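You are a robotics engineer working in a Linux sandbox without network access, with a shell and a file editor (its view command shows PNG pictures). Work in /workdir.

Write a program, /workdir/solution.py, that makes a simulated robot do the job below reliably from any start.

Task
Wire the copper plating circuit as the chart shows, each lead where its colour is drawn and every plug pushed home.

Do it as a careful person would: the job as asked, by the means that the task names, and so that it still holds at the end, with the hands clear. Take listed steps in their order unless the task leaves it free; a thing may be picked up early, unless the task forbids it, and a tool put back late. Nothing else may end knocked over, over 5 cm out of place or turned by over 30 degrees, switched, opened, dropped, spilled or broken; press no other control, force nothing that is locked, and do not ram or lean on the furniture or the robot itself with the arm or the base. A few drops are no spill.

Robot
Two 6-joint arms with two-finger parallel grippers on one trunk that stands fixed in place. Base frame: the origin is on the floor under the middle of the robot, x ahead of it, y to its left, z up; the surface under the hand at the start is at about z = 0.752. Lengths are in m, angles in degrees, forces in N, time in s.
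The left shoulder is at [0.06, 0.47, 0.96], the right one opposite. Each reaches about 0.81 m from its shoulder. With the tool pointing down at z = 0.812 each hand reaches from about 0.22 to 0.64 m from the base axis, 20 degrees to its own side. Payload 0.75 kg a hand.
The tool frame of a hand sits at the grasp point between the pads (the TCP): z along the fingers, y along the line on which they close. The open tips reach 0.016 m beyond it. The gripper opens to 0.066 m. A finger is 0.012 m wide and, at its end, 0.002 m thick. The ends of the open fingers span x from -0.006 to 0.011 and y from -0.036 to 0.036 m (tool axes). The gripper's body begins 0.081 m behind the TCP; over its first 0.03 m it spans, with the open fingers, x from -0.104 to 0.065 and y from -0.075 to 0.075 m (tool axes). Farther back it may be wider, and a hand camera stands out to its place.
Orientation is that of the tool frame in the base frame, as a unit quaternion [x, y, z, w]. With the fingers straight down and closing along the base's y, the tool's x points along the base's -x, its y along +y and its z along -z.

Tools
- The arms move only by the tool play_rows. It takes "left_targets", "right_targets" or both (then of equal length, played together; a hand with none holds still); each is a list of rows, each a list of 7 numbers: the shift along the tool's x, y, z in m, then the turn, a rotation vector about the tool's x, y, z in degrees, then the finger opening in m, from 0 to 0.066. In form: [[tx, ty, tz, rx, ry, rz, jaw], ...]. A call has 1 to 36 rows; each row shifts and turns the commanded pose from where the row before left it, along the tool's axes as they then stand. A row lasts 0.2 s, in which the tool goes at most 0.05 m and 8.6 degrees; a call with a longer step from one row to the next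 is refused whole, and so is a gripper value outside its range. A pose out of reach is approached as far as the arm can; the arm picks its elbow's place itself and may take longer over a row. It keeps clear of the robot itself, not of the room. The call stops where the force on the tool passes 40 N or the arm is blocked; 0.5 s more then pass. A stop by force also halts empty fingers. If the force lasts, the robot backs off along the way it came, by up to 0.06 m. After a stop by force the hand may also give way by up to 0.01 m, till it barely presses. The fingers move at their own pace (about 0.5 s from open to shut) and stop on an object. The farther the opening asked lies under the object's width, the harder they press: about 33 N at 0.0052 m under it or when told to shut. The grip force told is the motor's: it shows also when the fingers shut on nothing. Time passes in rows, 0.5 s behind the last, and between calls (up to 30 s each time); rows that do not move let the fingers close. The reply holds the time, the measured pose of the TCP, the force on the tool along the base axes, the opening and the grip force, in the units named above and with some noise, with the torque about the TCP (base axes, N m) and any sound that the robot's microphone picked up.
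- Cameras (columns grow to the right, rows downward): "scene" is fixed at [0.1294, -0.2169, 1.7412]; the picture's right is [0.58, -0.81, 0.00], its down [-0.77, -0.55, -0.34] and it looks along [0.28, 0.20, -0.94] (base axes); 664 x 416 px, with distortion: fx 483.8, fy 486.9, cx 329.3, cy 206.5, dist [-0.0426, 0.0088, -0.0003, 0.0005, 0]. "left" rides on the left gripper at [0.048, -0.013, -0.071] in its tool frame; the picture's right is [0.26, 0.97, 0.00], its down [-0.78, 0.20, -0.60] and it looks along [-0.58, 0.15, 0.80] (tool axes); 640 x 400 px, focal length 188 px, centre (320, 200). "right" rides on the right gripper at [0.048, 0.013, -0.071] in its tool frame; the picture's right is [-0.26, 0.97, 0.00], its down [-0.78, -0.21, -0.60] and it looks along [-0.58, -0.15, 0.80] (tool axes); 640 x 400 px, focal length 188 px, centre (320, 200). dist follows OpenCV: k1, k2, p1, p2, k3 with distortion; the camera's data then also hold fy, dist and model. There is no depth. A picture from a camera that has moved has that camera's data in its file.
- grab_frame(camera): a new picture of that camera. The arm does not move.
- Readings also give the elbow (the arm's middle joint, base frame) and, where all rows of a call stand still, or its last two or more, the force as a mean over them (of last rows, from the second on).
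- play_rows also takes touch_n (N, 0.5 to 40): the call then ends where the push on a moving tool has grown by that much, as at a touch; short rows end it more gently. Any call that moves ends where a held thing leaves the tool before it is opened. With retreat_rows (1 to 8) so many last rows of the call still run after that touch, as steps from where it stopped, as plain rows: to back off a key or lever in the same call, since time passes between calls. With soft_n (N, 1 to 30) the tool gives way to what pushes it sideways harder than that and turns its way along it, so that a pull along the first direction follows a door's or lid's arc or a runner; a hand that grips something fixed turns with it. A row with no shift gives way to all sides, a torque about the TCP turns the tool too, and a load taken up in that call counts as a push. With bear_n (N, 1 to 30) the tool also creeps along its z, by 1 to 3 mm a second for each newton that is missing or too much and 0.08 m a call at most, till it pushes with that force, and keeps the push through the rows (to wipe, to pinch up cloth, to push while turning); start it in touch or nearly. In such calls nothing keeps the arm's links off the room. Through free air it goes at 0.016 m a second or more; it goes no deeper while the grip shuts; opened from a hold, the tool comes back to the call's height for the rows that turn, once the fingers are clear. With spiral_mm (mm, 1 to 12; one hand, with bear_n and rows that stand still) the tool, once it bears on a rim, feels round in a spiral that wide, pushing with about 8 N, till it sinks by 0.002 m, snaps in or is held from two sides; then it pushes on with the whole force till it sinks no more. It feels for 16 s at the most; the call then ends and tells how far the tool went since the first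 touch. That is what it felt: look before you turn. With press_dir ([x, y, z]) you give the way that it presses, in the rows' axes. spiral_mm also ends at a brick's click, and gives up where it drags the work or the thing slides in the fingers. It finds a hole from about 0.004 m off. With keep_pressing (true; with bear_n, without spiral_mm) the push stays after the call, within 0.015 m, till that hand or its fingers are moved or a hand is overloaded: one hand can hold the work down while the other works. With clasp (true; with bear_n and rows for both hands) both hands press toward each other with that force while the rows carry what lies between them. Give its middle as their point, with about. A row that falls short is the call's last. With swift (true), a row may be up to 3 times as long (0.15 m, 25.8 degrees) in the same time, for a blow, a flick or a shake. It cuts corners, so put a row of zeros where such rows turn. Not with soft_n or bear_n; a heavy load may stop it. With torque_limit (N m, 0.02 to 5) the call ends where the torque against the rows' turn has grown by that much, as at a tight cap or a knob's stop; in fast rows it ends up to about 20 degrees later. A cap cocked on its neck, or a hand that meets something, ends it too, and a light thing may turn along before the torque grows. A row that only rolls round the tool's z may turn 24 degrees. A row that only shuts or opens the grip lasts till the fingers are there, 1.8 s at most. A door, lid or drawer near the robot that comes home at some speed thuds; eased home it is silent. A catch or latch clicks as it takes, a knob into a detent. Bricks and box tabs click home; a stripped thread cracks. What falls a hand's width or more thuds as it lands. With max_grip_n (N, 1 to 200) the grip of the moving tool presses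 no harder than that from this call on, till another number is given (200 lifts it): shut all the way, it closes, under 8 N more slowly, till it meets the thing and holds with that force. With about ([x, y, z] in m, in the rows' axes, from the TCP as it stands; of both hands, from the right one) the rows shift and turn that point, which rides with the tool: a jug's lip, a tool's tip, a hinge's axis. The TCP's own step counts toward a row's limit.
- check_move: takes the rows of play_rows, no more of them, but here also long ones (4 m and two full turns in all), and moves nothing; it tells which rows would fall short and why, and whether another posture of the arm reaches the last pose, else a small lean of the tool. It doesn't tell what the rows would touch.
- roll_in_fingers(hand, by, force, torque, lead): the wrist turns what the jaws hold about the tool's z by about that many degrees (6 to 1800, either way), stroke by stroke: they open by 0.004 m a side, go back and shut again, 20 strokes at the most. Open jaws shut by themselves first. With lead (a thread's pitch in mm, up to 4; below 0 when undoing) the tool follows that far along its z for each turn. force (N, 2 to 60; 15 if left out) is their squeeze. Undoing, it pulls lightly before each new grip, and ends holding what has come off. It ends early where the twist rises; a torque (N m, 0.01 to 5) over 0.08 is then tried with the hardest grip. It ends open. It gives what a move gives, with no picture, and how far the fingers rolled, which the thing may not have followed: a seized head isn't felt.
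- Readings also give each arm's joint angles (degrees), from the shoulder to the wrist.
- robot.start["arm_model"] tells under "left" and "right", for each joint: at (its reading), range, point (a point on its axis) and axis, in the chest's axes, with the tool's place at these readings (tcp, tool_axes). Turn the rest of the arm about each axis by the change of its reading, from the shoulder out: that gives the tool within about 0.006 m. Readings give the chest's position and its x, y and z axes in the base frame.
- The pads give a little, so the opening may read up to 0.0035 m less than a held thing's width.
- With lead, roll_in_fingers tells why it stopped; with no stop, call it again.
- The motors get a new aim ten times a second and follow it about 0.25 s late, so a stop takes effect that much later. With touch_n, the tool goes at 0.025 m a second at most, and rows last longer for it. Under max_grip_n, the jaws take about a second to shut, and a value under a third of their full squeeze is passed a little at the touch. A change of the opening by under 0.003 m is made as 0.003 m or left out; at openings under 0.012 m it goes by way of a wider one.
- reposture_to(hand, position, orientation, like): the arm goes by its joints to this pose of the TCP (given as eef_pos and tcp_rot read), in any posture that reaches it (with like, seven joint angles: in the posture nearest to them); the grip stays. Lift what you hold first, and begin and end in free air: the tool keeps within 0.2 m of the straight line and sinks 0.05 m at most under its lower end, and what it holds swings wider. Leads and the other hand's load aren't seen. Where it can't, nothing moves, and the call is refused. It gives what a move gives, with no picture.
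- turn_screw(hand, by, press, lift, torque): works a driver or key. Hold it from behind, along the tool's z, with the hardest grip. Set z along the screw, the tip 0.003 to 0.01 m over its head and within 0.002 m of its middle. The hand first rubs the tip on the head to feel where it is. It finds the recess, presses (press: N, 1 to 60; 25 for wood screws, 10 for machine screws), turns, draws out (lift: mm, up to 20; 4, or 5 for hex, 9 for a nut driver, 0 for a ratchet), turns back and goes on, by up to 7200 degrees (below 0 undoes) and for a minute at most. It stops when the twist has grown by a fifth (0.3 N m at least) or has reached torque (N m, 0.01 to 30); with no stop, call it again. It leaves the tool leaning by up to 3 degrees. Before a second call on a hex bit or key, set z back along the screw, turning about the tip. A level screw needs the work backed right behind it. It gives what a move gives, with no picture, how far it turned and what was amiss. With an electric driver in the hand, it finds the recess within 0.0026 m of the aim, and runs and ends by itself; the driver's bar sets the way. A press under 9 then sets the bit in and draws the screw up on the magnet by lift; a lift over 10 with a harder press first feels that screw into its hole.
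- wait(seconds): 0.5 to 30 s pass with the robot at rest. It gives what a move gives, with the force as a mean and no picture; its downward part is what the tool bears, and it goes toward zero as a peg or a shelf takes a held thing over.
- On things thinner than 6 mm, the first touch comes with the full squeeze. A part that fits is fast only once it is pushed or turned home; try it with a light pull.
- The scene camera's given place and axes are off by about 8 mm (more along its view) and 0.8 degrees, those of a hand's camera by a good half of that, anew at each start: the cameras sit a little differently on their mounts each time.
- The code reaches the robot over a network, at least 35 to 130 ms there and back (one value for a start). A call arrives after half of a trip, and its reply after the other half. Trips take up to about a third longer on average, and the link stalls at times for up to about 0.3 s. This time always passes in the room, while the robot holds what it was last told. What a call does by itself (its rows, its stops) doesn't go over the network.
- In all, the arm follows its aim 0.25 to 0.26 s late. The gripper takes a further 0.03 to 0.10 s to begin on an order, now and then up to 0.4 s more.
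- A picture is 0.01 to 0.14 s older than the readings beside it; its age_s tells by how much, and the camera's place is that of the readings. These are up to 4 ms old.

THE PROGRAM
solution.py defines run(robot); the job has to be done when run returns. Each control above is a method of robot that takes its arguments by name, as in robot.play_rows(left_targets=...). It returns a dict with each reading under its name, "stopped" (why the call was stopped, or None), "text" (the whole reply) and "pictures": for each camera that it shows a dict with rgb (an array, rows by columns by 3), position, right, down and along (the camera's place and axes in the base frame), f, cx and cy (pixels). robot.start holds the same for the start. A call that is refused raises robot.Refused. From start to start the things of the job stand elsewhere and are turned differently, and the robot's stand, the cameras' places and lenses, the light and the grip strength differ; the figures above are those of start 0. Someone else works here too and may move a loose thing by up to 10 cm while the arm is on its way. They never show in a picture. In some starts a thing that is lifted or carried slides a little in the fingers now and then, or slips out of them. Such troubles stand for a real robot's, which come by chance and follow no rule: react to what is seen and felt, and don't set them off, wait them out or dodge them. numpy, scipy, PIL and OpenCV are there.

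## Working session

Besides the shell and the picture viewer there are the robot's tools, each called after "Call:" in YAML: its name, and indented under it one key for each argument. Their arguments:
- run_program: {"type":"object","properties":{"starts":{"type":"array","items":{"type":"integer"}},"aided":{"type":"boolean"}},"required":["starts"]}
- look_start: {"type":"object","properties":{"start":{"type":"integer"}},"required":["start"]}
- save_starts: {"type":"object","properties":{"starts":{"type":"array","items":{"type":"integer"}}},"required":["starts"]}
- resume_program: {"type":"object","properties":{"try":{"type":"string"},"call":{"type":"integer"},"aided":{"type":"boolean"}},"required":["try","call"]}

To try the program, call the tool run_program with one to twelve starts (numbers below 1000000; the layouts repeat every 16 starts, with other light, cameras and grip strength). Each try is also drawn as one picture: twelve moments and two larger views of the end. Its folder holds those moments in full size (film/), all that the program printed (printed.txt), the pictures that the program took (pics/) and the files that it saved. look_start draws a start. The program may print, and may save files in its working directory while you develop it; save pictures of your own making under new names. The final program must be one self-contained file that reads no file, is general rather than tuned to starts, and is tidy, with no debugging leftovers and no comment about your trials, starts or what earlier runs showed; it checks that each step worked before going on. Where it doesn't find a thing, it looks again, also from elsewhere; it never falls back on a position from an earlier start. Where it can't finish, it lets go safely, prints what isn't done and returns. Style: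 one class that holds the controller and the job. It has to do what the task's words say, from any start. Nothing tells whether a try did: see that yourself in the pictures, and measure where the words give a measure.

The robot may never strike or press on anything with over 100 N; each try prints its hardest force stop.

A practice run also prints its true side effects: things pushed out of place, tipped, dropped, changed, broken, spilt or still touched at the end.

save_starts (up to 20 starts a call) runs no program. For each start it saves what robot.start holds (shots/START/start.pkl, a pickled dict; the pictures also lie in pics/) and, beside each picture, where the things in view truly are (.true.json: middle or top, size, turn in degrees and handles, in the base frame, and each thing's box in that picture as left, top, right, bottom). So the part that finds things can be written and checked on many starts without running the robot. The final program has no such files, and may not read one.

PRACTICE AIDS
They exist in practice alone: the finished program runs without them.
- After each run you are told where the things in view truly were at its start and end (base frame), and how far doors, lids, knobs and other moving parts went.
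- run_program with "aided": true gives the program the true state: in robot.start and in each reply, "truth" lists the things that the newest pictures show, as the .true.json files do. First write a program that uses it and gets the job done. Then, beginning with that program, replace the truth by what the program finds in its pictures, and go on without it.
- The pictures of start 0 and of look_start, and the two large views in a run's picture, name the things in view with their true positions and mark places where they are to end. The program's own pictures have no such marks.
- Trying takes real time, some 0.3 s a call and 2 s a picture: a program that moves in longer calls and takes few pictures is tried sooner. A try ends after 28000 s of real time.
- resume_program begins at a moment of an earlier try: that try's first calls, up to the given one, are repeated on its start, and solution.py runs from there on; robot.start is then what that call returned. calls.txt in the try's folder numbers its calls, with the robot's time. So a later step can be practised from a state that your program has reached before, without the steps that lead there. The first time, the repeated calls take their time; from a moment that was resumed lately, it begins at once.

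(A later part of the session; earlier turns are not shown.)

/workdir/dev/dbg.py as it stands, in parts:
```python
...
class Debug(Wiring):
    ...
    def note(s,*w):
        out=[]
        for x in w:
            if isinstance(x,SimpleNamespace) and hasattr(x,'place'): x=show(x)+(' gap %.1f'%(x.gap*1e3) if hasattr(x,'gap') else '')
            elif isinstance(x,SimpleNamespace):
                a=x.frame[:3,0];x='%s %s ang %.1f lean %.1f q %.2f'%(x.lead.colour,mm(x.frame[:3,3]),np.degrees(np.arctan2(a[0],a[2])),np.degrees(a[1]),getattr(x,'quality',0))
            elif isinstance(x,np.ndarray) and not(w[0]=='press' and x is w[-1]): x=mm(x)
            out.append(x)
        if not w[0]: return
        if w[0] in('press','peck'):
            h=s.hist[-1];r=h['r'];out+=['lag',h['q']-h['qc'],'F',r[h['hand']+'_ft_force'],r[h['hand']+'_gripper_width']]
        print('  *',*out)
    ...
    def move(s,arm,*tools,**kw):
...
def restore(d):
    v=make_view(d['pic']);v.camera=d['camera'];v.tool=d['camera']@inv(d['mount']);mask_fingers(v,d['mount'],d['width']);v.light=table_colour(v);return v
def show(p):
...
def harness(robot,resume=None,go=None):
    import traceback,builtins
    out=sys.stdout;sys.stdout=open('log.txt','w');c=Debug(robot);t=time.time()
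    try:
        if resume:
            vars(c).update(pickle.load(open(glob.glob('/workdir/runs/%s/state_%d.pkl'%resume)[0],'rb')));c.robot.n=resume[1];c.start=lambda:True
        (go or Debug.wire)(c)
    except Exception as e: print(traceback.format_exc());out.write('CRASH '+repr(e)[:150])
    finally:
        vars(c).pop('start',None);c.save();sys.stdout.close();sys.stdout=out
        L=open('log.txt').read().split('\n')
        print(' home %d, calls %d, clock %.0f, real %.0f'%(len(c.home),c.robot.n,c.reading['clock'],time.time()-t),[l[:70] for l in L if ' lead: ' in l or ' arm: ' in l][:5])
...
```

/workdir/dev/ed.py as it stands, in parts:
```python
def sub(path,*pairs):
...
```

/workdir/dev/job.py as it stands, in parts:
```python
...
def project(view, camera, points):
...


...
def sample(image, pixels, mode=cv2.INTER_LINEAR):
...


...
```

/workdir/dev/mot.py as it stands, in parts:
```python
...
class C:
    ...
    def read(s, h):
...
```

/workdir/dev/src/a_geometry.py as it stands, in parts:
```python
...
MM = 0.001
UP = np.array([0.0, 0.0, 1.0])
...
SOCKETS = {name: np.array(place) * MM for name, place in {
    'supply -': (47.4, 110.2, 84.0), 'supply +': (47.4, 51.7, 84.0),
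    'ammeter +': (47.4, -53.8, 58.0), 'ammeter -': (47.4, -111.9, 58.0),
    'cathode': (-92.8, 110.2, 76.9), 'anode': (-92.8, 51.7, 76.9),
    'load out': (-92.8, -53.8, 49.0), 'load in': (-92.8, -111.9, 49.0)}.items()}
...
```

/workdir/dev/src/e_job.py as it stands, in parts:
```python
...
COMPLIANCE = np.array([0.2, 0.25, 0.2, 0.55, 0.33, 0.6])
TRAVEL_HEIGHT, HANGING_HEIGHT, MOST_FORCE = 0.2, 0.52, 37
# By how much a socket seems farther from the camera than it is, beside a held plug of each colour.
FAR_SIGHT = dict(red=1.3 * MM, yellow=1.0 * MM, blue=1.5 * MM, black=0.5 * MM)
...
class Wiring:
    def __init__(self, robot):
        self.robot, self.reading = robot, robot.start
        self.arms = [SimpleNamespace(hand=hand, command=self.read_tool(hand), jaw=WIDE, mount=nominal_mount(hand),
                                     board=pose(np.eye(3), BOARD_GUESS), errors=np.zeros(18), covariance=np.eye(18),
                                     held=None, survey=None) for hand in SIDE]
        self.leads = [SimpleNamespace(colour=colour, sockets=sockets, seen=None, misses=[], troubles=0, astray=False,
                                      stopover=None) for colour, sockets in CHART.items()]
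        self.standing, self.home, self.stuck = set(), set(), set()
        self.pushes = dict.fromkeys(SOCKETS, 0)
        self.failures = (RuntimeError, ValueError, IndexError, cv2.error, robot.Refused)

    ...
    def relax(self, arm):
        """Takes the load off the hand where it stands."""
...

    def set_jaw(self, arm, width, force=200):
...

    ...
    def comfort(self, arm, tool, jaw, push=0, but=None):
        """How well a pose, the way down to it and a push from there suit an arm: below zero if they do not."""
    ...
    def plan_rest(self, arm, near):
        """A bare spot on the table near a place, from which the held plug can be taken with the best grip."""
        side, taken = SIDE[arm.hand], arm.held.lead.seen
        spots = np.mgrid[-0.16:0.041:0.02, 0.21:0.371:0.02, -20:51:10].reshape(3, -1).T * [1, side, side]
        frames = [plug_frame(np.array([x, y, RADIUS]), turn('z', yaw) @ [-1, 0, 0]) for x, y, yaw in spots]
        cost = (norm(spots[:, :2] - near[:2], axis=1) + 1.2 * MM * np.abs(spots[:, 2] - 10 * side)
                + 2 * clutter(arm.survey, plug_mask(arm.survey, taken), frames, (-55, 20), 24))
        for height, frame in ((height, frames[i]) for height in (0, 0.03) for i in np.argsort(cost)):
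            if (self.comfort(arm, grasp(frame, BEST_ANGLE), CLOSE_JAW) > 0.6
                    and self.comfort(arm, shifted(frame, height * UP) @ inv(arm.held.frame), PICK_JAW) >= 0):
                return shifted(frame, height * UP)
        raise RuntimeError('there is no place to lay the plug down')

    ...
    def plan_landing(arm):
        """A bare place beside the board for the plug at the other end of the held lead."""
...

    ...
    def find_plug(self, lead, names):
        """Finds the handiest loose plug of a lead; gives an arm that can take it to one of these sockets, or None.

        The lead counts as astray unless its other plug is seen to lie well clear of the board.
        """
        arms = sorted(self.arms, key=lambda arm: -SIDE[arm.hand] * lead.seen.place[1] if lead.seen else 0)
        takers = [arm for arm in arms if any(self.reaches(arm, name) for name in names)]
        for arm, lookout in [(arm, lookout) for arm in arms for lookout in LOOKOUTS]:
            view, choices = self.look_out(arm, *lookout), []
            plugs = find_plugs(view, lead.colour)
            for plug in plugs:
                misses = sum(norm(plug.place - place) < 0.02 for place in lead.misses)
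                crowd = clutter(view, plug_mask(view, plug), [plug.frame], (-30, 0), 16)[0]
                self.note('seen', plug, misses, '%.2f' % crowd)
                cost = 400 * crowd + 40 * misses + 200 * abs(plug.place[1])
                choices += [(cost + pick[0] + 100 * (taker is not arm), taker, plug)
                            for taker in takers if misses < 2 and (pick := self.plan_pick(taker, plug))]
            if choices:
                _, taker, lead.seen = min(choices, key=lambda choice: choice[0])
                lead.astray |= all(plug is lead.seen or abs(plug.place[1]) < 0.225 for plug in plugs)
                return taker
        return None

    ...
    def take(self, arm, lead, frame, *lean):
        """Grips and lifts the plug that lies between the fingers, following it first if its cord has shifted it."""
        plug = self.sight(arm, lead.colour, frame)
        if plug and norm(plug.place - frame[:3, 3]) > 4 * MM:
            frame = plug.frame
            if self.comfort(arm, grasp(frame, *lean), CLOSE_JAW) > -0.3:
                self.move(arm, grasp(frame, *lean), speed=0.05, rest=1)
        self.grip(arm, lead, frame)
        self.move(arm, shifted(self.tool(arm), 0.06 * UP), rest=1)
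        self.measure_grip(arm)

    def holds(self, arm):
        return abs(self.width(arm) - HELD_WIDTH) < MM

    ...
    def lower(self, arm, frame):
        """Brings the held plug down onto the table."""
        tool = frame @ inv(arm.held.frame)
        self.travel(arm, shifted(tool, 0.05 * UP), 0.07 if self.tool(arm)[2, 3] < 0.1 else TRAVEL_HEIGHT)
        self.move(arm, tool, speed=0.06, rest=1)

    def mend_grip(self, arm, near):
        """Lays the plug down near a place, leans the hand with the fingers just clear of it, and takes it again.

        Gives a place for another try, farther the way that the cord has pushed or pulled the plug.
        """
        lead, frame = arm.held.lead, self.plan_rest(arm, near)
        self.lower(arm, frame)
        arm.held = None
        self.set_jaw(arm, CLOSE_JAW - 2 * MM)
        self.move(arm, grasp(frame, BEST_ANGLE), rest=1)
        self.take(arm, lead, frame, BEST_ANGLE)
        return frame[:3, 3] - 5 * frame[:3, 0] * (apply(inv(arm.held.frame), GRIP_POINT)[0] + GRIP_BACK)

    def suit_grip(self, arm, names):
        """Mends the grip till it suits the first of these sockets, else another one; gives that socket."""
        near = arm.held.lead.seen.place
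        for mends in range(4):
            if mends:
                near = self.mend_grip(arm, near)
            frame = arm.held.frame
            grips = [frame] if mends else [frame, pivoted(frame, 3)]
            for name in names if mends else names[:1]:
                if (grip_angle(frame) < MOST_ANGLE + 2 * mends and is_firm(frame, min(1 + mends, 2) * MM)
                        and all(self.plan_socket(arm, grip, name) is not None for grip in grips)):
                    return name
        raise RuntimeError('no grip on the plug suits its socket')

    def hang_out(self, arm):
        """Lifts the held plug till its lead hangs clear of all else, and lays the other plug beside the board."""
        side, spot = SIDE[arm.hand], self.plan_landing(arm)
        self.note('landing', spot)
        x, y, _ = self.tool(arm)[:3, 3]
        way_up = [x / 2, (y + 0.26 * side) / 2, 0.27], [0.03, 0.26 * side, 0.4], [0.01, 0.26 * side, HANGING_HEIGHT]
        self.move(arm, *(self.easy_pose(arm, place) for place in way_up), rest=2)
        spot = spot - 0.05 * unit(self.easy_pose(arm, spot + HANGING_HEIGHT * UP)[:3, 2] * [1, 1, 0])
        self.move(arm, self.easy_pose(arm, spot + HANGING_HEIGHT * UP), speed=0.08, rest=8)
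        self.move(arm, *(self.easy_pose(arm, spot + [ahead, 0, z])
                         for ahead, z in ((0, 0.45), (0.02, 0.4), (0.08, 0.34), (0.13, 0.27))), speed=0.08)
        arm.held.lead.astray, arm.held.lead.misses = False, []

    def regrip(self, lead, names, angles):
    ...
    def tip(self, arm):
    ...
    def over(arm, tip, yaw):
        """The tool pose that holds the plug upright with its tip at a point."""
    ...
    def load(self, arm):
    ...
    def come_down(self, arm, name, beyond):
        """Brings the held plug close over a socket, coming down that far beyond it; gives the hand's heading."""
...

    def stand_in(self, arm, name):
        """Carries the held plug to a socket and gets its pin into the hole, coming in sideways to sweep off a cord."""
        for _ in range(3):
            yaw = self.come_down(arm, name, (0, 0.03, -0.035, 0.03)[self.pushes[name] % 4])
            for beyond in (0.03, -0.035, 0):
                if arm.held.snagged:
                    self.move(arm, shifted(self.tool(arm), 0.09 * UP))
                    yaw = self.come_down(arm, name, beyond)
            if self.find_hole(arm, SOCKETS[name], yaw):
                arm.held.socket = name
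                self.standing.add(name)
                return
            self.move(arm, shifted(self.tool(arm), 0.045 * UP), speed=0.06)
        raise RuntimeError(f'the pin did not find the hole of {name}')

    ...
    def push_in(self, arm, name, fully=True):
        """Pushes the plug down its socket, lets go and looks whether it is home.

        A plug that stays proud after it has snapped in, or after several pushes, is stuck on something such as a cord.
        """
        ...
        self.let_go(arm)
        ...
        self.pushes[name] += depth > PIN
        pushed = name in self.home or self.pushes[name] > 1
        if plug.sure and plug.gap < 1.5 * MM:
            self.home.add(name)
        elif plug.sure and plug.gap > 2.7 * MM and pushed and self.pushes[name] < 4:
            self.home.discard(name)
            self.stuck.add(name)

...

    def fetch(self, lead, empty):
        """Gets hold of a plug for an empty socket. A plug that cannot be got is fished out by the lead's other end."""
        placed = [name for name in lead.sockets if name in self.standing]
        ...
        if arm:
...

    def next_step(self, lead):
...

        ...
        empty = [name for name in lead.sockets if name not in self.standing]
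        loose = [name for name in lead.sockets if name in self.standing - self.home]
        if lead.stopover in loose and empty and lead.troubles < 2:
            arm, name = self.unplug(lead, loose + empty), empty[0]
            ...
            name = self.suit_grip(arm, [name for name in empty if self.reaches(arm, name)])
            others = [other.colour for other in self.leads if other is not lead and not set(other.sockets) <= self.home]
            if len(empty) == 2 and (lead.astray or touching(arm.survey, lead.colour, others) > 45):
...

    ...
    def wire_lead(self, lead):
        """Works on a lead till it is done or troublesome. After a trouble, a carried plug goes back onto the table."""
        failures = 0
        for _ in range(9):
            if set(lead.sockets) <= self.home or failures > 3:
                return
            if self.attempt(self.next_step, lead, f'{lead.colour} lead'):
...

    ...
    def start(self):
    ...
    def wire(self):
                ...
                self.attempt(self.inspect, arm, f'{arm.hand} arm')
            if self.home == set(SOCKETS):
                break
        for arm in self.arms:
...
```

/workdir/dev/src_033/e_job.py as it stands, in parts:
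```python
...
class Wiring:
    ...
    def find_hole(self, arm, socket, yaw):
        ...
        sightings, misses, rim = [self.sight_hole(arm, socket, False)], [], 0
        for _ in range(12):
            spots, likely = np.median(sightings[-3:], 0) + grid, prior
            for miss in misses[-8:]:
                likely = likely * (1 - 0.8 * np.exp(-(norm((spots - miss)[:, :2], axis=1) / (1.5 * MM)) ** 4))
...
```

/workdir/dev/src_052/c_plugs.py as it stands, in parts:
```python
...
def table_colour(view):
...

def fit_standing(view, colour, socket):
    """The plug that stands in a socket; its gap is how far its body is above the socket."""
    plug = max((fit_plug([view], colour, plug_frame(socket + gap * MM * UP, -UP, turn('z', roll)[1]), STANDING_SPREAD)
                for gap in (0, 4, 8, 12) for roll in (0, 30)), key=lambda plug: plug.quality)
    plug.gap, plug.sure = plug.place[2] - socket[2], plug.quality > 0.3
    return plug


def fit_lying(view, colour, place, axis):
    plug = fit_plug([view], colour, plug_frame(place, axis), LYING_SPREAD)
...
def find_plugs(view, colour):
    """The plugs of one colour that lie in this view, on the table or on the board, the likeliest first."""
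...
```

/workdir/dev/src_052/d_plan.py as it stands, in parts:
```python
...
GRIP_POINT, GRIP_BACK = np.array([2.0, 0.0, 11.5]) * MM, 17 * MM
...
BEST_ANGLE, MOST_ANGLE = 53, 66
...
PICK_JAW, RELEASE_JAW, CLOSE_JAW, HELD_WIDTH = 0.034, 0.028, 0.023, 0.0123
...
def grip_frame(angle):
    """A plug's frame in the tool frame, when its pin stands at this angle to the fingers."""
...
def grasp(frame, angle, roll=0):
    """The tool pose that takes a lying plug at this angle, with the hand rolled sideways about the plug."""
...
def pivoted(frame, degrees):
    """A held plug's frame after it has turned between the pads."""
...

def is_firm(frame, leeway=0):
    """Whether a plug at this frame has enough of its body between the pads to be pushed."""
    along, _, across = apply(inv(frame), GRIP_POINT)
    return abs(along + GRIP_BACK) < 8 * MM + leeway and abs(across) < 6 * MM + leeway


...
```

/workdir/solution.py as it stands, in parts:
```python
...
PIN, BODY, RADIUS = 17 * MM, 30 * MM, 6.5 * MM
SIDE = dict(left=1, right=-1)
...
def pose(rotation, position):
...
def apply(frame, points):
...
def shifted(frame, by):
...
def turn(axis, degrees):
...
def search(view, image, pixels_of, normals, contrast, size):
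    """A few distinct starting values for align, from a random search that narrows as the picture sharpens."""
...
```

```bash
cd /workdir; cat > dev/t70.py <<'E'
import sys,pickle; sys.path.insert(0,'/workdir/dev')
from dbg import *
from t69 import D,tile
def shoulder_gap(view,socket,span=45,dz=.7,hexa=True):
    x,y,_=view.camera[:3,3]-socket
    angles=np.arctan2(y,x)+np.radians(np.arange(-span,span+1,7.5));gaps=np.arange(-2,14,.1)*MM
    light=np.log(view.rgb.mean(2)+10).astype(np.float32)
    rolls=np.radians(np.arange(0,60,10))[:,None]
    radii=6*MM/np.cos((angles-rolls)%(np.pi/3)-np.pi/6) if hexa else 6.3*MM+0*(angles-rolls)
    rims=socket+radii[...,None]*np.c_[np.cos(angles),np.sin(angles),0*angles]+(28*MM+gaps[:,None,None,None])*UP
    at=lambda dz:sample(light,project(view,view.camera,rims+dz*UP))
    step=np.sort(at(dz*MM)-at(-dz*MM),2)[...,2:-2].mean(2).max(1)
    return gaps[step.argmax()],step.max(),step
if __name__=='__main__':
  PIN={('028_start168','supply -'),('038_start150','load out'),('053_start202','ammeter +')}
  Vs=[restore(d) for d in D]
  for kw in (dict(),dict(hexa=False),dict(span=30),dict(dz=.5)):
    print(kw)
    for d,v in zip(D,Vs):
      g,s,st=shoulder_gap(v,SOCKETS[d['name']],**kw);d['sg']=g*1e3;d['ss']=s
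      d['pin']=(d['run'],d['name']) in PIN and d['gap']>2.5
    for n in SOCKETS:
      S=sorted([d for d in D if d['name']==n],key=lambda d:d['sg'])
      print('  ',n,'s %.2f'%np.median([d['ss'] for d in S]),' '.join('%.1f%s%s%s%s'%(d['sg'],'P'*d['pin'],'' if d['anchored'] else 'u','' if d['after'] else 'r','(%.2f)'%d['ss'] if d['ss']<.15 or (d['sg']>2 and not d['pin']) else '') for d in S[:3]+S[len(S)//2:][:1]+S[-8:]))
E
python3 dev/t70.py
```

```text
{}
   supply - s 0.47 -0.5r -0.3r -0.1r 0.5 0.8r 0.9 1.0r 1.2 1.2 1.3 2.4P 13.9(0.46)
   supply + s 0.36 -0.3r -0.2r 0.1 0.6 1.3 11.6r(0.22) 12.5(0.40) 12.8(0.44) 12.8(0.59) 13.0(0.60) 13.3(0.66) 13.7(0.30)
   ammeter + s 0.41 -0.2 0.0 0.0 0.3 0.7r 0.9 0.9r 2.7P 2.7P 2.9Pr 3.0Pr 12.3u(0.41)
   ammeter - s 0.38 -0.1 0.1 0.1 0.4 0.6 0.6 0.7 0.8 0.9 1.0 1.3 1.6
   cathode s 0.41 -0.2 -0.2 -0.1 0.9 1.4 1.6 1.7 6.5(0.22) 6.9(0.22) 13.2(0.35) 13.2(0.42) 13.9(0.35)
   anode s 0.35 0.1 0.2 0.3 0.6 0.9 1.0(0.15) 1.2 1.2 12.1(0.35) 13.3(0.32) 13.9(0.36) 13.9(0.62)
   load out s 0.41 -0.1 0.0 0.0 0.3 0.5 0.5 0.6 2.5Pr 2.7P 2.8Pr 13.1(0.49) 13.4(0.50)
   load in s 0.34 -0.3 -0.3 -0.2 0.4 0.7 0.8 0.8 0.9 1.1 9.1u(0.15) 9.2(0.48) 12.9(0.45)
{'hexa': False}
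   supply - s 0.45 -0.4r -0.2r -0.1r 0.5 0.9 1.0r 1.1 1.2 1.3 2.5P 13.9(0.47) 13.9(0.41)
   supply + s 0.35 -0.2r -0.1r 0.1 0.5r 1.0r 1.2 1.3 12.5(0.39) 12.6(0.40) 12.8(0.57) 12.9(0.60) 13.1(0.59)
   ammeter + s 0.40 0.0 0.0 0.0 0.3 0.8r 0.9 0.9r 2.6P 2.7P 2.9Pr 3.1Pr 12.3u(0.36)
   ammeter - s 0.38 0.0 0.0 0.1 0.4 0.6 0.7 0.7 0.7 0.9 1.0 1.3 1.6
   cathode s 0.39 -0.2 -0.1 0.0 0.9 1.2 1.4 1.4 1.5 1.6 13.2(0.30) 13.7(0.41) 13.9(0.31)
   anode s 0.35 0.1 0.2 0.3 0.7 0.9 1.0 1.1 1.1(0.14) 1.2 13.2(0.29) 13.9(0.36) 13.9(0.61)
   load out s 0.41 -0.1 0.0 0.0 0.3 0.5 0.5 0.6 2.6Pr 2.8P 2.9Pr 13.1(0.44) 13.4(0.44)
   load in s 0.34 -0.2 -0.2 -0.2 0.4 0.7 0.7 0.7 0.8 0.9 1.1 9.0u(0.13) 12.9(0.42)
{'span': 30}
   supply - s 0.51 -0.5r -0.1r 0.0 0.6 1.2 1.3 1.3 2.6P 13.2(0.46) 13.9(0.39) 13.9r(0.53) 13.9(0.48)
   supply + s 0.35 -0.3r -0.2r 0.1 0.7 1.0r 1.1 1.3 1.4 12.8(0.48) 13.3(0.26) 13.7(0.37) 13.7(0.35)
   ammeter + s 0.41 -0.2 0.0 0.0 0.3 0.9r 0.9r 1.0 2.6P 2.8P 2.9Pr 2.9Pr 12.3u(0.61)
   ammeter - s 0.40 -0.1 -0.1 0.1 0.4 0.5 0.6 0.8 0.8 0.9 0.9 1.3 1.6
   cathode s 0.49 -0.2 -0.2 -0.1 0.9 1.3 1.6 1.9 13.5(0.49) 13.8(0.46) 13.9(0.56) 13.9(0.40) 13.9(0.51)
   anode s 0.36 0.2 0.3 0.3 0.6 0.9 1.0 1.0 1.1 1.2 13.3(0.33) 13.8(0.38) 13.9(0.51)
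   load out s 0.42 -0.1 -0.1 0.0 0.3 0.6 0.7 0.7 2.7P 2.7Pr 2.7Pr 12.9(0.44) 13.4(0.62)
   load in s 0.37 -0.2 -0.2 -0.1 0.5 0.7 0.7 0.8 0.9 1.1 9.1u(0.17) 12.8(0.48) 12.8(0.39)
{'dz': 0.5}
   supply - s 0.42 -0.4r -0.1r 0.0r 0.5 0.9 1.0r 1.0 1.2 1.2 1.3 2.5P 13.9(0.41)
   supply + s 0.31 -0.2r -0.1r 0.1 0.6 1.1r 1.1 1.2 12.7(0.35) 12.7(0.47) 12.9(0.50) 13.2(0.54) 13.8(0.25)
   ammeter + s 0.35 0.0 0.0 0.1 0.4 0.8 0.9 0.9r 2.7P 2.8P 3.0Pr 3.0Pr 12.3u(0.31)
   ammeter - s 0.33 -0.1 0.1 0.2 0.4 0.7 0.7 0.7 0.8 0.8 0.9 1.2 1.4(0.15)
   cathode s 0.35 -0.2 -0.2 -0.1 0.9 1.4 1.4 1.5 1.5 7.0(0.16) 13.3(0.27) 13.4(0.36) 13.9(0.29)
   anode s 0.30 0.1 0.3 0.3 0.7 1.0 1.2 1.3 12.1(0.29) 12.6(0.28) 13.9(0.30) 13.9(0.53) 13.9(0.32)
   load out s 0.34 -0.2 0.0 0.1 0.3 0.6 0.6 0.7 2.7P 2.7Pr 2.9Pr 13.2(0.40) 13.4(0.44)
   load in s 0.29 -0.3 -0.2 -0.1 0.5 0.7 0.7 0.8 0.9 0.9 9.0(0.48) 9.4u(0.12) 12.9(0.40)
```

```bash
cd /workdir; python3 - <<'E'
import sys; sys.path.insert(0,'dev')
from ed import sub
sub('dev/src/c_plugs.py',('''def fit_standing(view, colour, socket):
    """The plug that stands in a socket; its gap is how far its body is above the socket."""
''','''def shoulder_gap(view, socket):
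    """How far a plug that is nearly home stands proud, by the edge of its bright shoulder; None if that is not seen."""
    x, y, _ = view.camera[:3, 3] - socket
    angles, gaps = np.arctan2(y, x) + np.radians(np.arange(-45, 46, 7.5)), np.arange(-2, 5, 0.1) * MM
    rims = socket + np.c_[6.3 * np.cos(angles), 6.3 * np.sin(angles), 28 + 0 * angles] * MM + gaps[:, None, None] * UP
    light = np.log(view.rgb.mean(2) + 10)
    above, below = (sample(light, project(view, view.camera, rims + side * 0.7 * MM * UP)) for side in (1, -1))
    steps = np.sort(above - below, 1)[:, 2:-2].mean(1)
    return gaps[steps.argmax()] if view.anchored and steps.max() > 0.17 else None


def fit_standing(view, colour, socket):
    """The plug that stands in a socket; its gap is how far its body is above the socket, and proud if not home."""
'''),('''    plug.gap, plug.sure = plug.place[2] - socket[2], plug.quality > 0.3
''','''    plug.gap, plug.sure = plug.place[2] - socket[2], plug.quality > 0.3
    fine = shoulder_gap(view, socket) if plug.gap < 4.5 * MM else None
    plug.fine = fine
    plug.proud = plug.gap > 3 * MM if fine is None else fine > 2.05 * MM
'''))
sub('dev/dbg.py',("(' gap %.1f'%(x.gap*1e3) if hasattr(x,'gap') else '')","(' gap %.1f%s'%(x.gap*1e3,'' if x.fine is None else '~%.1f'%(x.fine*1e3)) if hasattr(x,'gap') else '')"))
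sub('dev/src/e_job.py',
('''TRAVEL_HEIGHT, HANGING_HEIGHT, MOST_FORCE = 0.2, 0.52, 37
''','''TRAVEL_HEIGHT, HANGING_HEIGHT, MOST_FORCE, MOST_PUSHES = 0.2, 0.52, 37, 6
'''),
('''                                      stopover=None) for''','''                                      stopover=None, landing=None) for'''),
('''        side, taken = SIDE[arm.hand], arm.held.lead.seen
''','''        side, taken, landing = SIDE[arm.hand], arm.held.lead.seen, arm.held.lead.landing
'''),
('''(-55, 20), 24))
''','''(-55, 20), 24))
        if landing is not None:
            cost += 4 * np.maximum(0.06 - np.abs(spots[:, 1] - landing[1]), 0)
'''),
('''        arms = sorted(self.arms, key=lambda arm: -SIDE[arm.hand] * lead.seen.place[1] if lead.seen else 0)
''','''        last = lead.seen.place if lead.seen and lead.landing is None else lead.landing
        arms = sorted(self.arms, key=lambda arm: 0 if last is None else -SIDE[arm.hand] * last[1])
'''),
('''            plugs = find_plugs(view, lead.colour)
            for plug in plugs:
''','''            plugs = [plug for plug in find_plugs(view, lead.colour)
                     if all(norm(plug.place - SOCKETS[name]) > 0.03 for name in self.standing)]
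            for plug in plugs:
'''),
('''                lead.astray |= all(''','''                lead.landing = None
                lead.astray |= all('''),
('''        self.move(arm, tool, speed=0.06, rest=1)

    def mend_grip(self, arm, near):
        """Lays the plug down near a place, leans the hand with the fingers just clear of it, and takes it again.

        Gives a place for another try, farther the way that the cord has pushed or pulled the plug.
        """
        lead, frame = arm.held.lead, self.plan_rest(arm, near)
        self.lower(arm, frame)
        arm.held = None
        self.set_jaw(arm, CLOSE_JAW - 2 * MM)
        self.move(arm, grasp(frame, BEST_ANGLE), rest=1)
        self.take(arm, lead, frame, BEST_ANGLE)
        return frame[:3, 3] - 5 * frame[:3, 0] * (apply(inv(arm.held.frame), GRIP_POINT)[0] + GRIP_BACK)
''','''        for height in (8 * MM, 0):
            self.move(arm, shifted(tool, height * UP), speed=0.06, rest=1)
        if self.load(arm) > 10:
            self.relax(arm)

    def pivot(self, arm, frame):
        """Lets the plug that rests at this frame turn in a light grip while the hand leans to the best angle."""
        grip = grip_frame(BEST_ANGLE - 2) @ pose(np.eye(3), [-grip_shift(arm.held.frame), 0, 0])
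        self.set_jaw(arm, 0, force=3)
        self.move(arm, shifted(frame @ inv(grip), -MM * UP), rest=1)
        self.set_jaw(arm, 0)
        arm.held.frame, arm.held.views = pivoted(grip, 3), []
        self.lift(arm)

    def take_anew(self, arm, frame):
        """Leaves the plug at this frame, leans the hand with the fingers just clear of it, and takes it again."""
        lead, arm.held = arm.held.lead, None
        self.set_jaw(arm, CLOSE_JAW - 2 * MM)
        self.move(arm, grasp(frame, BEST_ANGLE), rest=1)
        self.take(arm, lead, frame, BEST_ANGLE)

    def mend_grip(self, arm, near, first):
        """Rests the plug near a place and betters the grip, at first without letting go if only its angle is wrong.

        Gives a place for another try, farther the way that the cord has pushed or pulled the plug.
        """
        frame, grip = self.plan_rest(arm, near), arm.held.frame
        self.lower(arm, frame)
        if first and frame[2, 3] < 2 * RADIUS and is_firm(grip) and grip_shift(grip) > -3.5 * MM:
            self.pivot(arm, frame)
        else:
            self.take_anew(arm, frame)
        return frame[:3, 3] - 5 * frame[:3, 0] * grip_shift(arm.held.frame)
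'''),
('''self.mend_grip(arm, near)
''','''self.mend_grip(arm, near, mends == 1)
'''),
('''        self.grip(arm, lead, frame)
        self.move(arm, shifted(self.tool(arm), 0.06 * UP), rest=1)
''','''        self.grip(arm, lead, frame)
        self.lift(arm)

    def lift(self, arm):
        self.move(arm, shifted(self.tool(arm), 0.06 * UP), rest=1)
'''),
('''        side, spot = SIDE[arm.hand], self.plan_landing(arm)
''','''        side, lead = SIDE[arm.hand], arm.held.lead
        lead.landing = spot = self.plan_landing(arm)
'''),
('''        arm.held.lead.astray, arm.held.lead.misses = False, []
''','''        lead.astray, lead.misses = False, []
'''),
('''    def stand_in(self, arm, name):
        """Carries the held plug to a socket and gets its pin into the hole, coming in sideways to sweep off a cord."""
        for _ in range(3):
            yaw = self.come_down(arm, name, (0, 0.03, -0.035, 0.03)[self.pushes[name] % 4])
''','''    def sweep(self, arm, name, yaw):
        """Draws the tip close over a socket to push a cord off it, another way after each push that has failed."""
        for heading in np.roll([180, 0, 90, 270], 1 - self.pushes[name]):
            way = turn('z', heading) @ [MM, 0, 0]
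            stroke = [self.over(arm, SOCKETS[name] + along * way + height * MM * UP, yaw)
                      for along, height in ((-17, 15), (-17, 5), (-15, 1.2), (0, 1.2), (28, 1.2), (32, 20))]
            if all(self.comfort(arm, tool, HELD_WIDTH, but=name) >= 0 for tool in stroke):
                for tool in stroke:
                    self.move(arm, tool, speed=0.04)
                    self.note('sweep', self.tip(arm) - SOCKETS[name])
                return

    def stand_in(self, arm, name):
        """Carries the held plug to a socket and gets its pin into the hole, keeping cords from under it."""
        if self.pushes[name]:
            self.sweep(arm, name, self.come_down(arm, name, 0))
        for _ in range(3):
            yaw = self.come_down(arm, name, 0)
'''),
('''        pushed = name in self.home or self.pushes[name] > 1
        if plug.sure and plug.gap < 1.5 * MM:
            self.home.add(name)
        elif plug.sure and plug.gap > 2.7 * MM and pushed and self.pushes[name] < 4:
            self.home.discard(name)
''','''        if plug.sure and not plug.proud:
            self.home.add(name)
        elif plug.sure and (name in self.home or self.pushes[name] > 1):
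            self.home.discard(name)
'''),
('''        loose = [name for name in lead.sockets if name in self.standing - self.home]
''','''        loose = [name for name in self.unfinished(lead) if name in self.standing]
'''),
('''for other in self.leads if other is not lead and not set(other.sockets) <= self.home]''','''for other in self.leads if other is not lead and self.unfinished(other)]'''),
('''    def fetch(self, lead, empty):
''','''    def unfinished(self, lead):
        """A lead's sockets in which no plug is home, but for those where pushing has proved useless."""
        return [name for name in lead.sockets
                if name not in self.standing or (name not in self.home and self.pushes[name] < MOST_PUSHES)]

    def fetch(self, lead, empty):
'''),
('''        for _ in range(9):
            if set(lead.sockets) <= self.home or failures > 3:
''','''        for _ in range(12):
            if not self.unfinished(lead) or failures > 4:
'''),
('''            if self.home == set(SOCKETS):
''','''            if not any(map(self.unfinished, self.leads)):
'''),
)
sub('dev/src/d_plan.py',('''def is_firm(frame, leeway=0):
    """Whether a plug at this frame has enough of its body between the pads to be pushed."""
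    along, _, across = apply(inv(frame), GRIP_POINT)
    return abs(along + GRIP_BACK) < 8 * MM + leeway and abs(across) < 6 * MM + leeway
''','''def grip_shift(frame):
    """By how much a plug at this frame is held nearer to its pin than it should be."""
    return apply(inv(frame), GRIP_POINT)[0] + GRIP_BACK


def is_firm(frame, leeway=0):
    """Whether a plug at this frame has enough of its body between the pads to be pushed."""
    return abs(grip_shift(frame)) < 8 * MM + leeway and abs(apply(inv(frame), GRIP_POINT)[2]) < 6 * MM + leeway
'''))
sub('dev/dbg.py',("c.robot.n=resume[1];","c.robot.n=resume[1];[vars(l).setdefault('landing',None) for l in c.leads];"))
sub('dev/dbg.py',("v.light=table_colour(v);return v","v.light=table_colour(v);v.anchored=d['anchored'];return v"))
E
sh dev/build.sh
cat > dev/head_res.py <<'E'
import sys
sys.path.insert(0, '/workdir/dev')
from dbg import *
import re
def run(robot):
    for d in sorted(glob.glob('/workdir/runs/0[3-9]*/calls.txt'))[::-1]:
        d=d[:-10]
        for l in open(d+'/calls.txt'):
            w=l.split()
            if len(w)>1 and w[0].isdigit() and w[1]=='%.1f'%robot.start['clock'] and glob.glob(d+'/state_%s.pkl'%w[0]):
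                H=[h for h in pickle.load(open(d+'/hist.pkl','rb')) if h['n']<=int(w[0])]
                if norm(np.array(H[-1]['r']['left_eef_pos'])-robot.start['left_eef_pos'])>.002: continue
                m=re.search(r'CHECKPOINT (\w+) %s\n'%w[0],open(d+'/log.txt').read())
                def go(c):
                    c.wire_lead([l for l in c.leads if l.colour==m[1]][0])
                return harness(robot,(d.split('/')[-1],int(w[0])),go)
E
cp dev/head_res.py solution.py; python3 -c "
import sys;sys.path.insert(0,'dev');from dbg import *
g=grip_frame(81)@pose(np.eye(3),[-.002,0,0]);print(grip_shift(g))"
```

```text
0.0019999999999999983
```

Call:
resume_program:
  try: "053_start209"
  call: 78

```text
start 209: the program ran to its end; ended at 304 s after 186 calls; force stops 0; side effects: none; picture: runs/054_start209/film.png
truly, at the start (base frame, m): red test lead middle [0.535, 0.163, 0.743]; red banana plug middle [0.388, 0.147, 0.747], turned -83.0 degrees; red banana plug middle [0.407, 0.105, 0.747], turned -80.0 degrees; yellow test lead middle [0.487, -0.371, 0.743]; yellow banana plug middle [0.36, -0.3, 0.747], turned -111.0 degrees; yellow banana plug middle [0.345, -0.341, 0.747], turned -111.0 degrees; blue test lead middle [0.531, 0.173, 0.744]; blue banana plug middle [0.415, 0.241, 0.747], turned -102.0 degrees; blue banana plug middle [0.375, 0.193, 0.747], turned -103.0 degrees; black test lead middle [0.454, -0.437, 0.743]; black banana plug middle [0.316, -0.392, 0.747], turned -99.0 degrees; black banana plug middle [0.309, -0.436, 0.747], turned -99.0 degrees
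truly, at the end (base frame, m): red test lead middle [0.595, -0.101, 0.823]; red banana plug middle [0.515, -0.152, 0.81], turned -114.0 degrees; red banana plug middle [0.515, -0.048, 0.836], turned 21.0 degrees; yellow test lead middle [0.487, -0.371, 0.743]; yellow banana plug middle [0.36, -0.3, 0.747], turned -111.0 degrees; yellow banana plug middle [0.345, -0.341, 0.747], turned -111.0 degrees; blue test lead middle [0.511, 0.139, 0.743]; blue banana plug middle [0.412, 0.249, 0.747], turned -128.0 degrees; blue banana plug middle [0.375, 0.193, 0.747], turned -116.0 degrees; black test lead middle [0.454, -0.437, 0.743]; black banana plug middle [0.316, -0.392, 0.747], turned -99.0 degrees; black banana plug middle [0.309, -0.436, 0.747], turned -99.0 degrees; centrifuge rotor middle [0.385, -0.575, 0.761], turned -90.0 degrees; wiring chart middle [0.747, -0.234, 0.873], turned -96.0 degrees; centrifuge lid middle [0.605, -0.575, 0.777], turned -90.0 degrees; bench centrifuge middle [0.495, -0.775, 0.796], turned -90.0 degrees
 home 2, calls 264, clock 304, real 396 []
```

Call:
resume_program:
  try: "053_start202"
  call: 429

```text
start 202: the program ran to its end; ended at 1124 s after 472 calls; force stops 0; side effects: none; picture: runs/055_start202/film.png
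truly, at the start (base frame, m): red test lead middle [0.552, 0.134, 0.742]; red banana plug middle [0.412, 0.154, 0.747], turned -80.0 degrees; red banana plug middle [0.42, 0.111, 0.747], turned -80.0 degrees; yellow test lead middle [0.54, -0.414, 0.742]; yellow banana plug middle [0.428, -0.321, 0.747], turned -121.0 degrees; yellow banana plug middle [0.405, -0.359, 0.747], turned -121.0 degrees; blue test lead middle [0.456, 0.215, 0.743]; blue banana plug middle [0.31, 0.211, 0.747], turned -80.0 degrees; blue banana plug middle [0.318, 0.168, 0.747], turned -80.0 degrees; black test lead middle [0.419, -0.365, 0.747]; black banana plug middle [0.276, -0.384, 0.747], turned -73.0 degrees; black banana plug middle [0.289, -0.426, 0.747], turned -73.0 degrees; centrifuge rotor middle [0.335, -0.575, 0.761], turned -90.0 degrees; wiring chart middle [0.726, 0.007, 0.873], turned -97.0 degrees; centrifuge lid middle [0.555, -0.575, 0.777], turned -90.0 degrees
truly, at the end (base frame, m): red test lead middle [0.529, -0.082, 0.816]; red banana plug middle [0.465, -0.152, 0.813], turned -134.0 degrees; red banana plug middle [0.465, -0.048, 0.836], turned 29.0 degrees; yellow test lead middle [0.446, -0.252, 0.8]; yellow banana plug middle [0.326, -0.21, 0.8], turned 93.0 degrees; yellow banana plug middle [0.465, -0.21, 0.81], turned -88.0 degrees; blue test lead middle [0.418, -0.115, 0.828]; blue banana plug middle [0.326, -0.048, 0.828], turned -120.0 degrees; blue banana plug middle [0.326, -0.152, 0.8], turned -130.0 degrees; black test lead middle [0.45, -0.046, 0.839]; black banana plug middle [0.465, 0.01, 0.836], turned -79.0 degrees; black banana plug middle [0.326, 0.01, 0.828], turned -59.0 degrees; centrifuge rotor middle [0.335, -0.575, 0.761],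 turned -90.0 degrees; wiring chart middle [0.726, 0.007, 0.873], turned -97.0 degrees; centrifuge lid middle [0.555, -0.575, 0.777], turned -90.0 degrees; bench centrifuge middle [0.445, -0.775, 0.796], turned -90.0 degrees
 home 7, calls 901, clock 1124, real 1189 ['red lead: the grip on the plug does not suit supply +']
```

```bash
cd /workdir; ls; ls dev dev/src; wc -l dev/src/*; cat dev/sm.sh; ls runs | tail -30
```

```text
dev
pics
runs
shots
solution.py
start0
view
dev:
__pycache__
ba.py
build.sh
c_old.py
c_old2.py
dbg.py
e_old.py
ed.py
ev.py
fba.py
final.py
final.sh
final_052.py
fing.py
head5.py
head_full.py
head_res.py
head_t26.py
head_t59.py
head_t60.py
head_t62.py
job.py
kin.py
layouts.pkl
mont.py
mot.py
pm.py
rough.py
sm.sh
src
src_019
src_028
src_033
src_039
src_052
t1.pkl
t1.py
t10.py
t11.py
t12.py
t13.py
t14.py
t15.py
t16.py
t17.py
t18.py
t19.py
t2.pkl
t2.py
t20.py
t21.py
t22.py
t23.py
t24.py
t25.py
t26.py
t27.py
t28.py
t29.py
t3.py
t30.pkl
t30.py
t31.py
t32.py
t33.py
t34.py
t35.py
t36.py
t37.py
t38.py
t39.py
t4.py
t40.pkl
t40.py
t41.py
t42.py
t43.py
t44.py
t45.py
t46.py
t47.py
t48.pkl
t48.py
t49.py
t5.py
t50.py
t51.npy
t51.py
t52.py
t53.py
t54.py
t55.py
t56.py
t57.py
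t58.py
t6.py
t61.py
t63.py
t64.py
t65.py
t66.py
t67.py
t68.pkl
t68.py
t69.py
t7.py
t70.py
t8.py
t9.py
vis.py
zoom.py

dev/src:
a_geometry.py
b_vision.py
c_plugs.py
d_plan.py
e_job.py
  132 dev/src/a_geometry.py
  237 dev/src/b_vision.py
  266 dev/src/c_plugs.py
   93 dev/src/d_plan.py
  791 dev/src/e_job.py
 1519 total
# short story of a run
grep "CHECKP\|lead: \| arm: \|\* landing\|\* lean.*[24])\|\* held\|pecked\|\* slid \|\* standing\|snap\|stopped\|heard\|Error\|reach" /workdir/runs/$1/log.txt | python3 -c "
import sys,re
out=''
for l in sys.stdin:
    l=l.rstrip()
    if 'CHECKP' in l: out+='\n'+l[11:]+':'
    elif '* held' in l: m=re.search(r'ang ([\d.-]+).*q ([\d.]+) (SLID)?',l);out+=' h%.0f/%s%s'%(float(m[1]),m[2][1:],('!SLID' if m[3] else '')+('!CORD' if 'CORD' in l else ''))
    elif 'pecked' in l or '* slid ' in l: out+=(' p%.0f' if 'pecked' in l else ' S%.0f')%float(re.findall(r'-?\d+\.\d*',l)[2])
    elif '* standing' in l: m=re.search(r' q ([\d.]+).*gap (.*)',l);out+=' s%s/%s'%(m[2],m[1][1:])
    elif 'snap' in l: out+=' SNAP(%s %.0fN)'%(l.split()[0],float(re.search(r'F \[.*?, .*?, (.*?)\]',l)[1]))
    elif l.startswith('#'): out+=' {'+l.split()[0]+' '+re.sub(r'.* w [\d.]+ [\d.-]+','',l).strip()[:150]+'}'
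    else: out+=' <'+l[:90]+'>'
print(out)"
042_start191
043_start193
044_start188
045_start193
046_start193
047_start188
048_start193
049_start193
050_start188
051_start193
052_start200
052_start201
052_start202
052_start203
052_start204
052_start205
052_start206
052_start207
052_start208
052_start209
052_start210
052_start211
053_start168
053_start190
053_start194
053_start200
053_start202
053_start209
054_start209
055_start202
```

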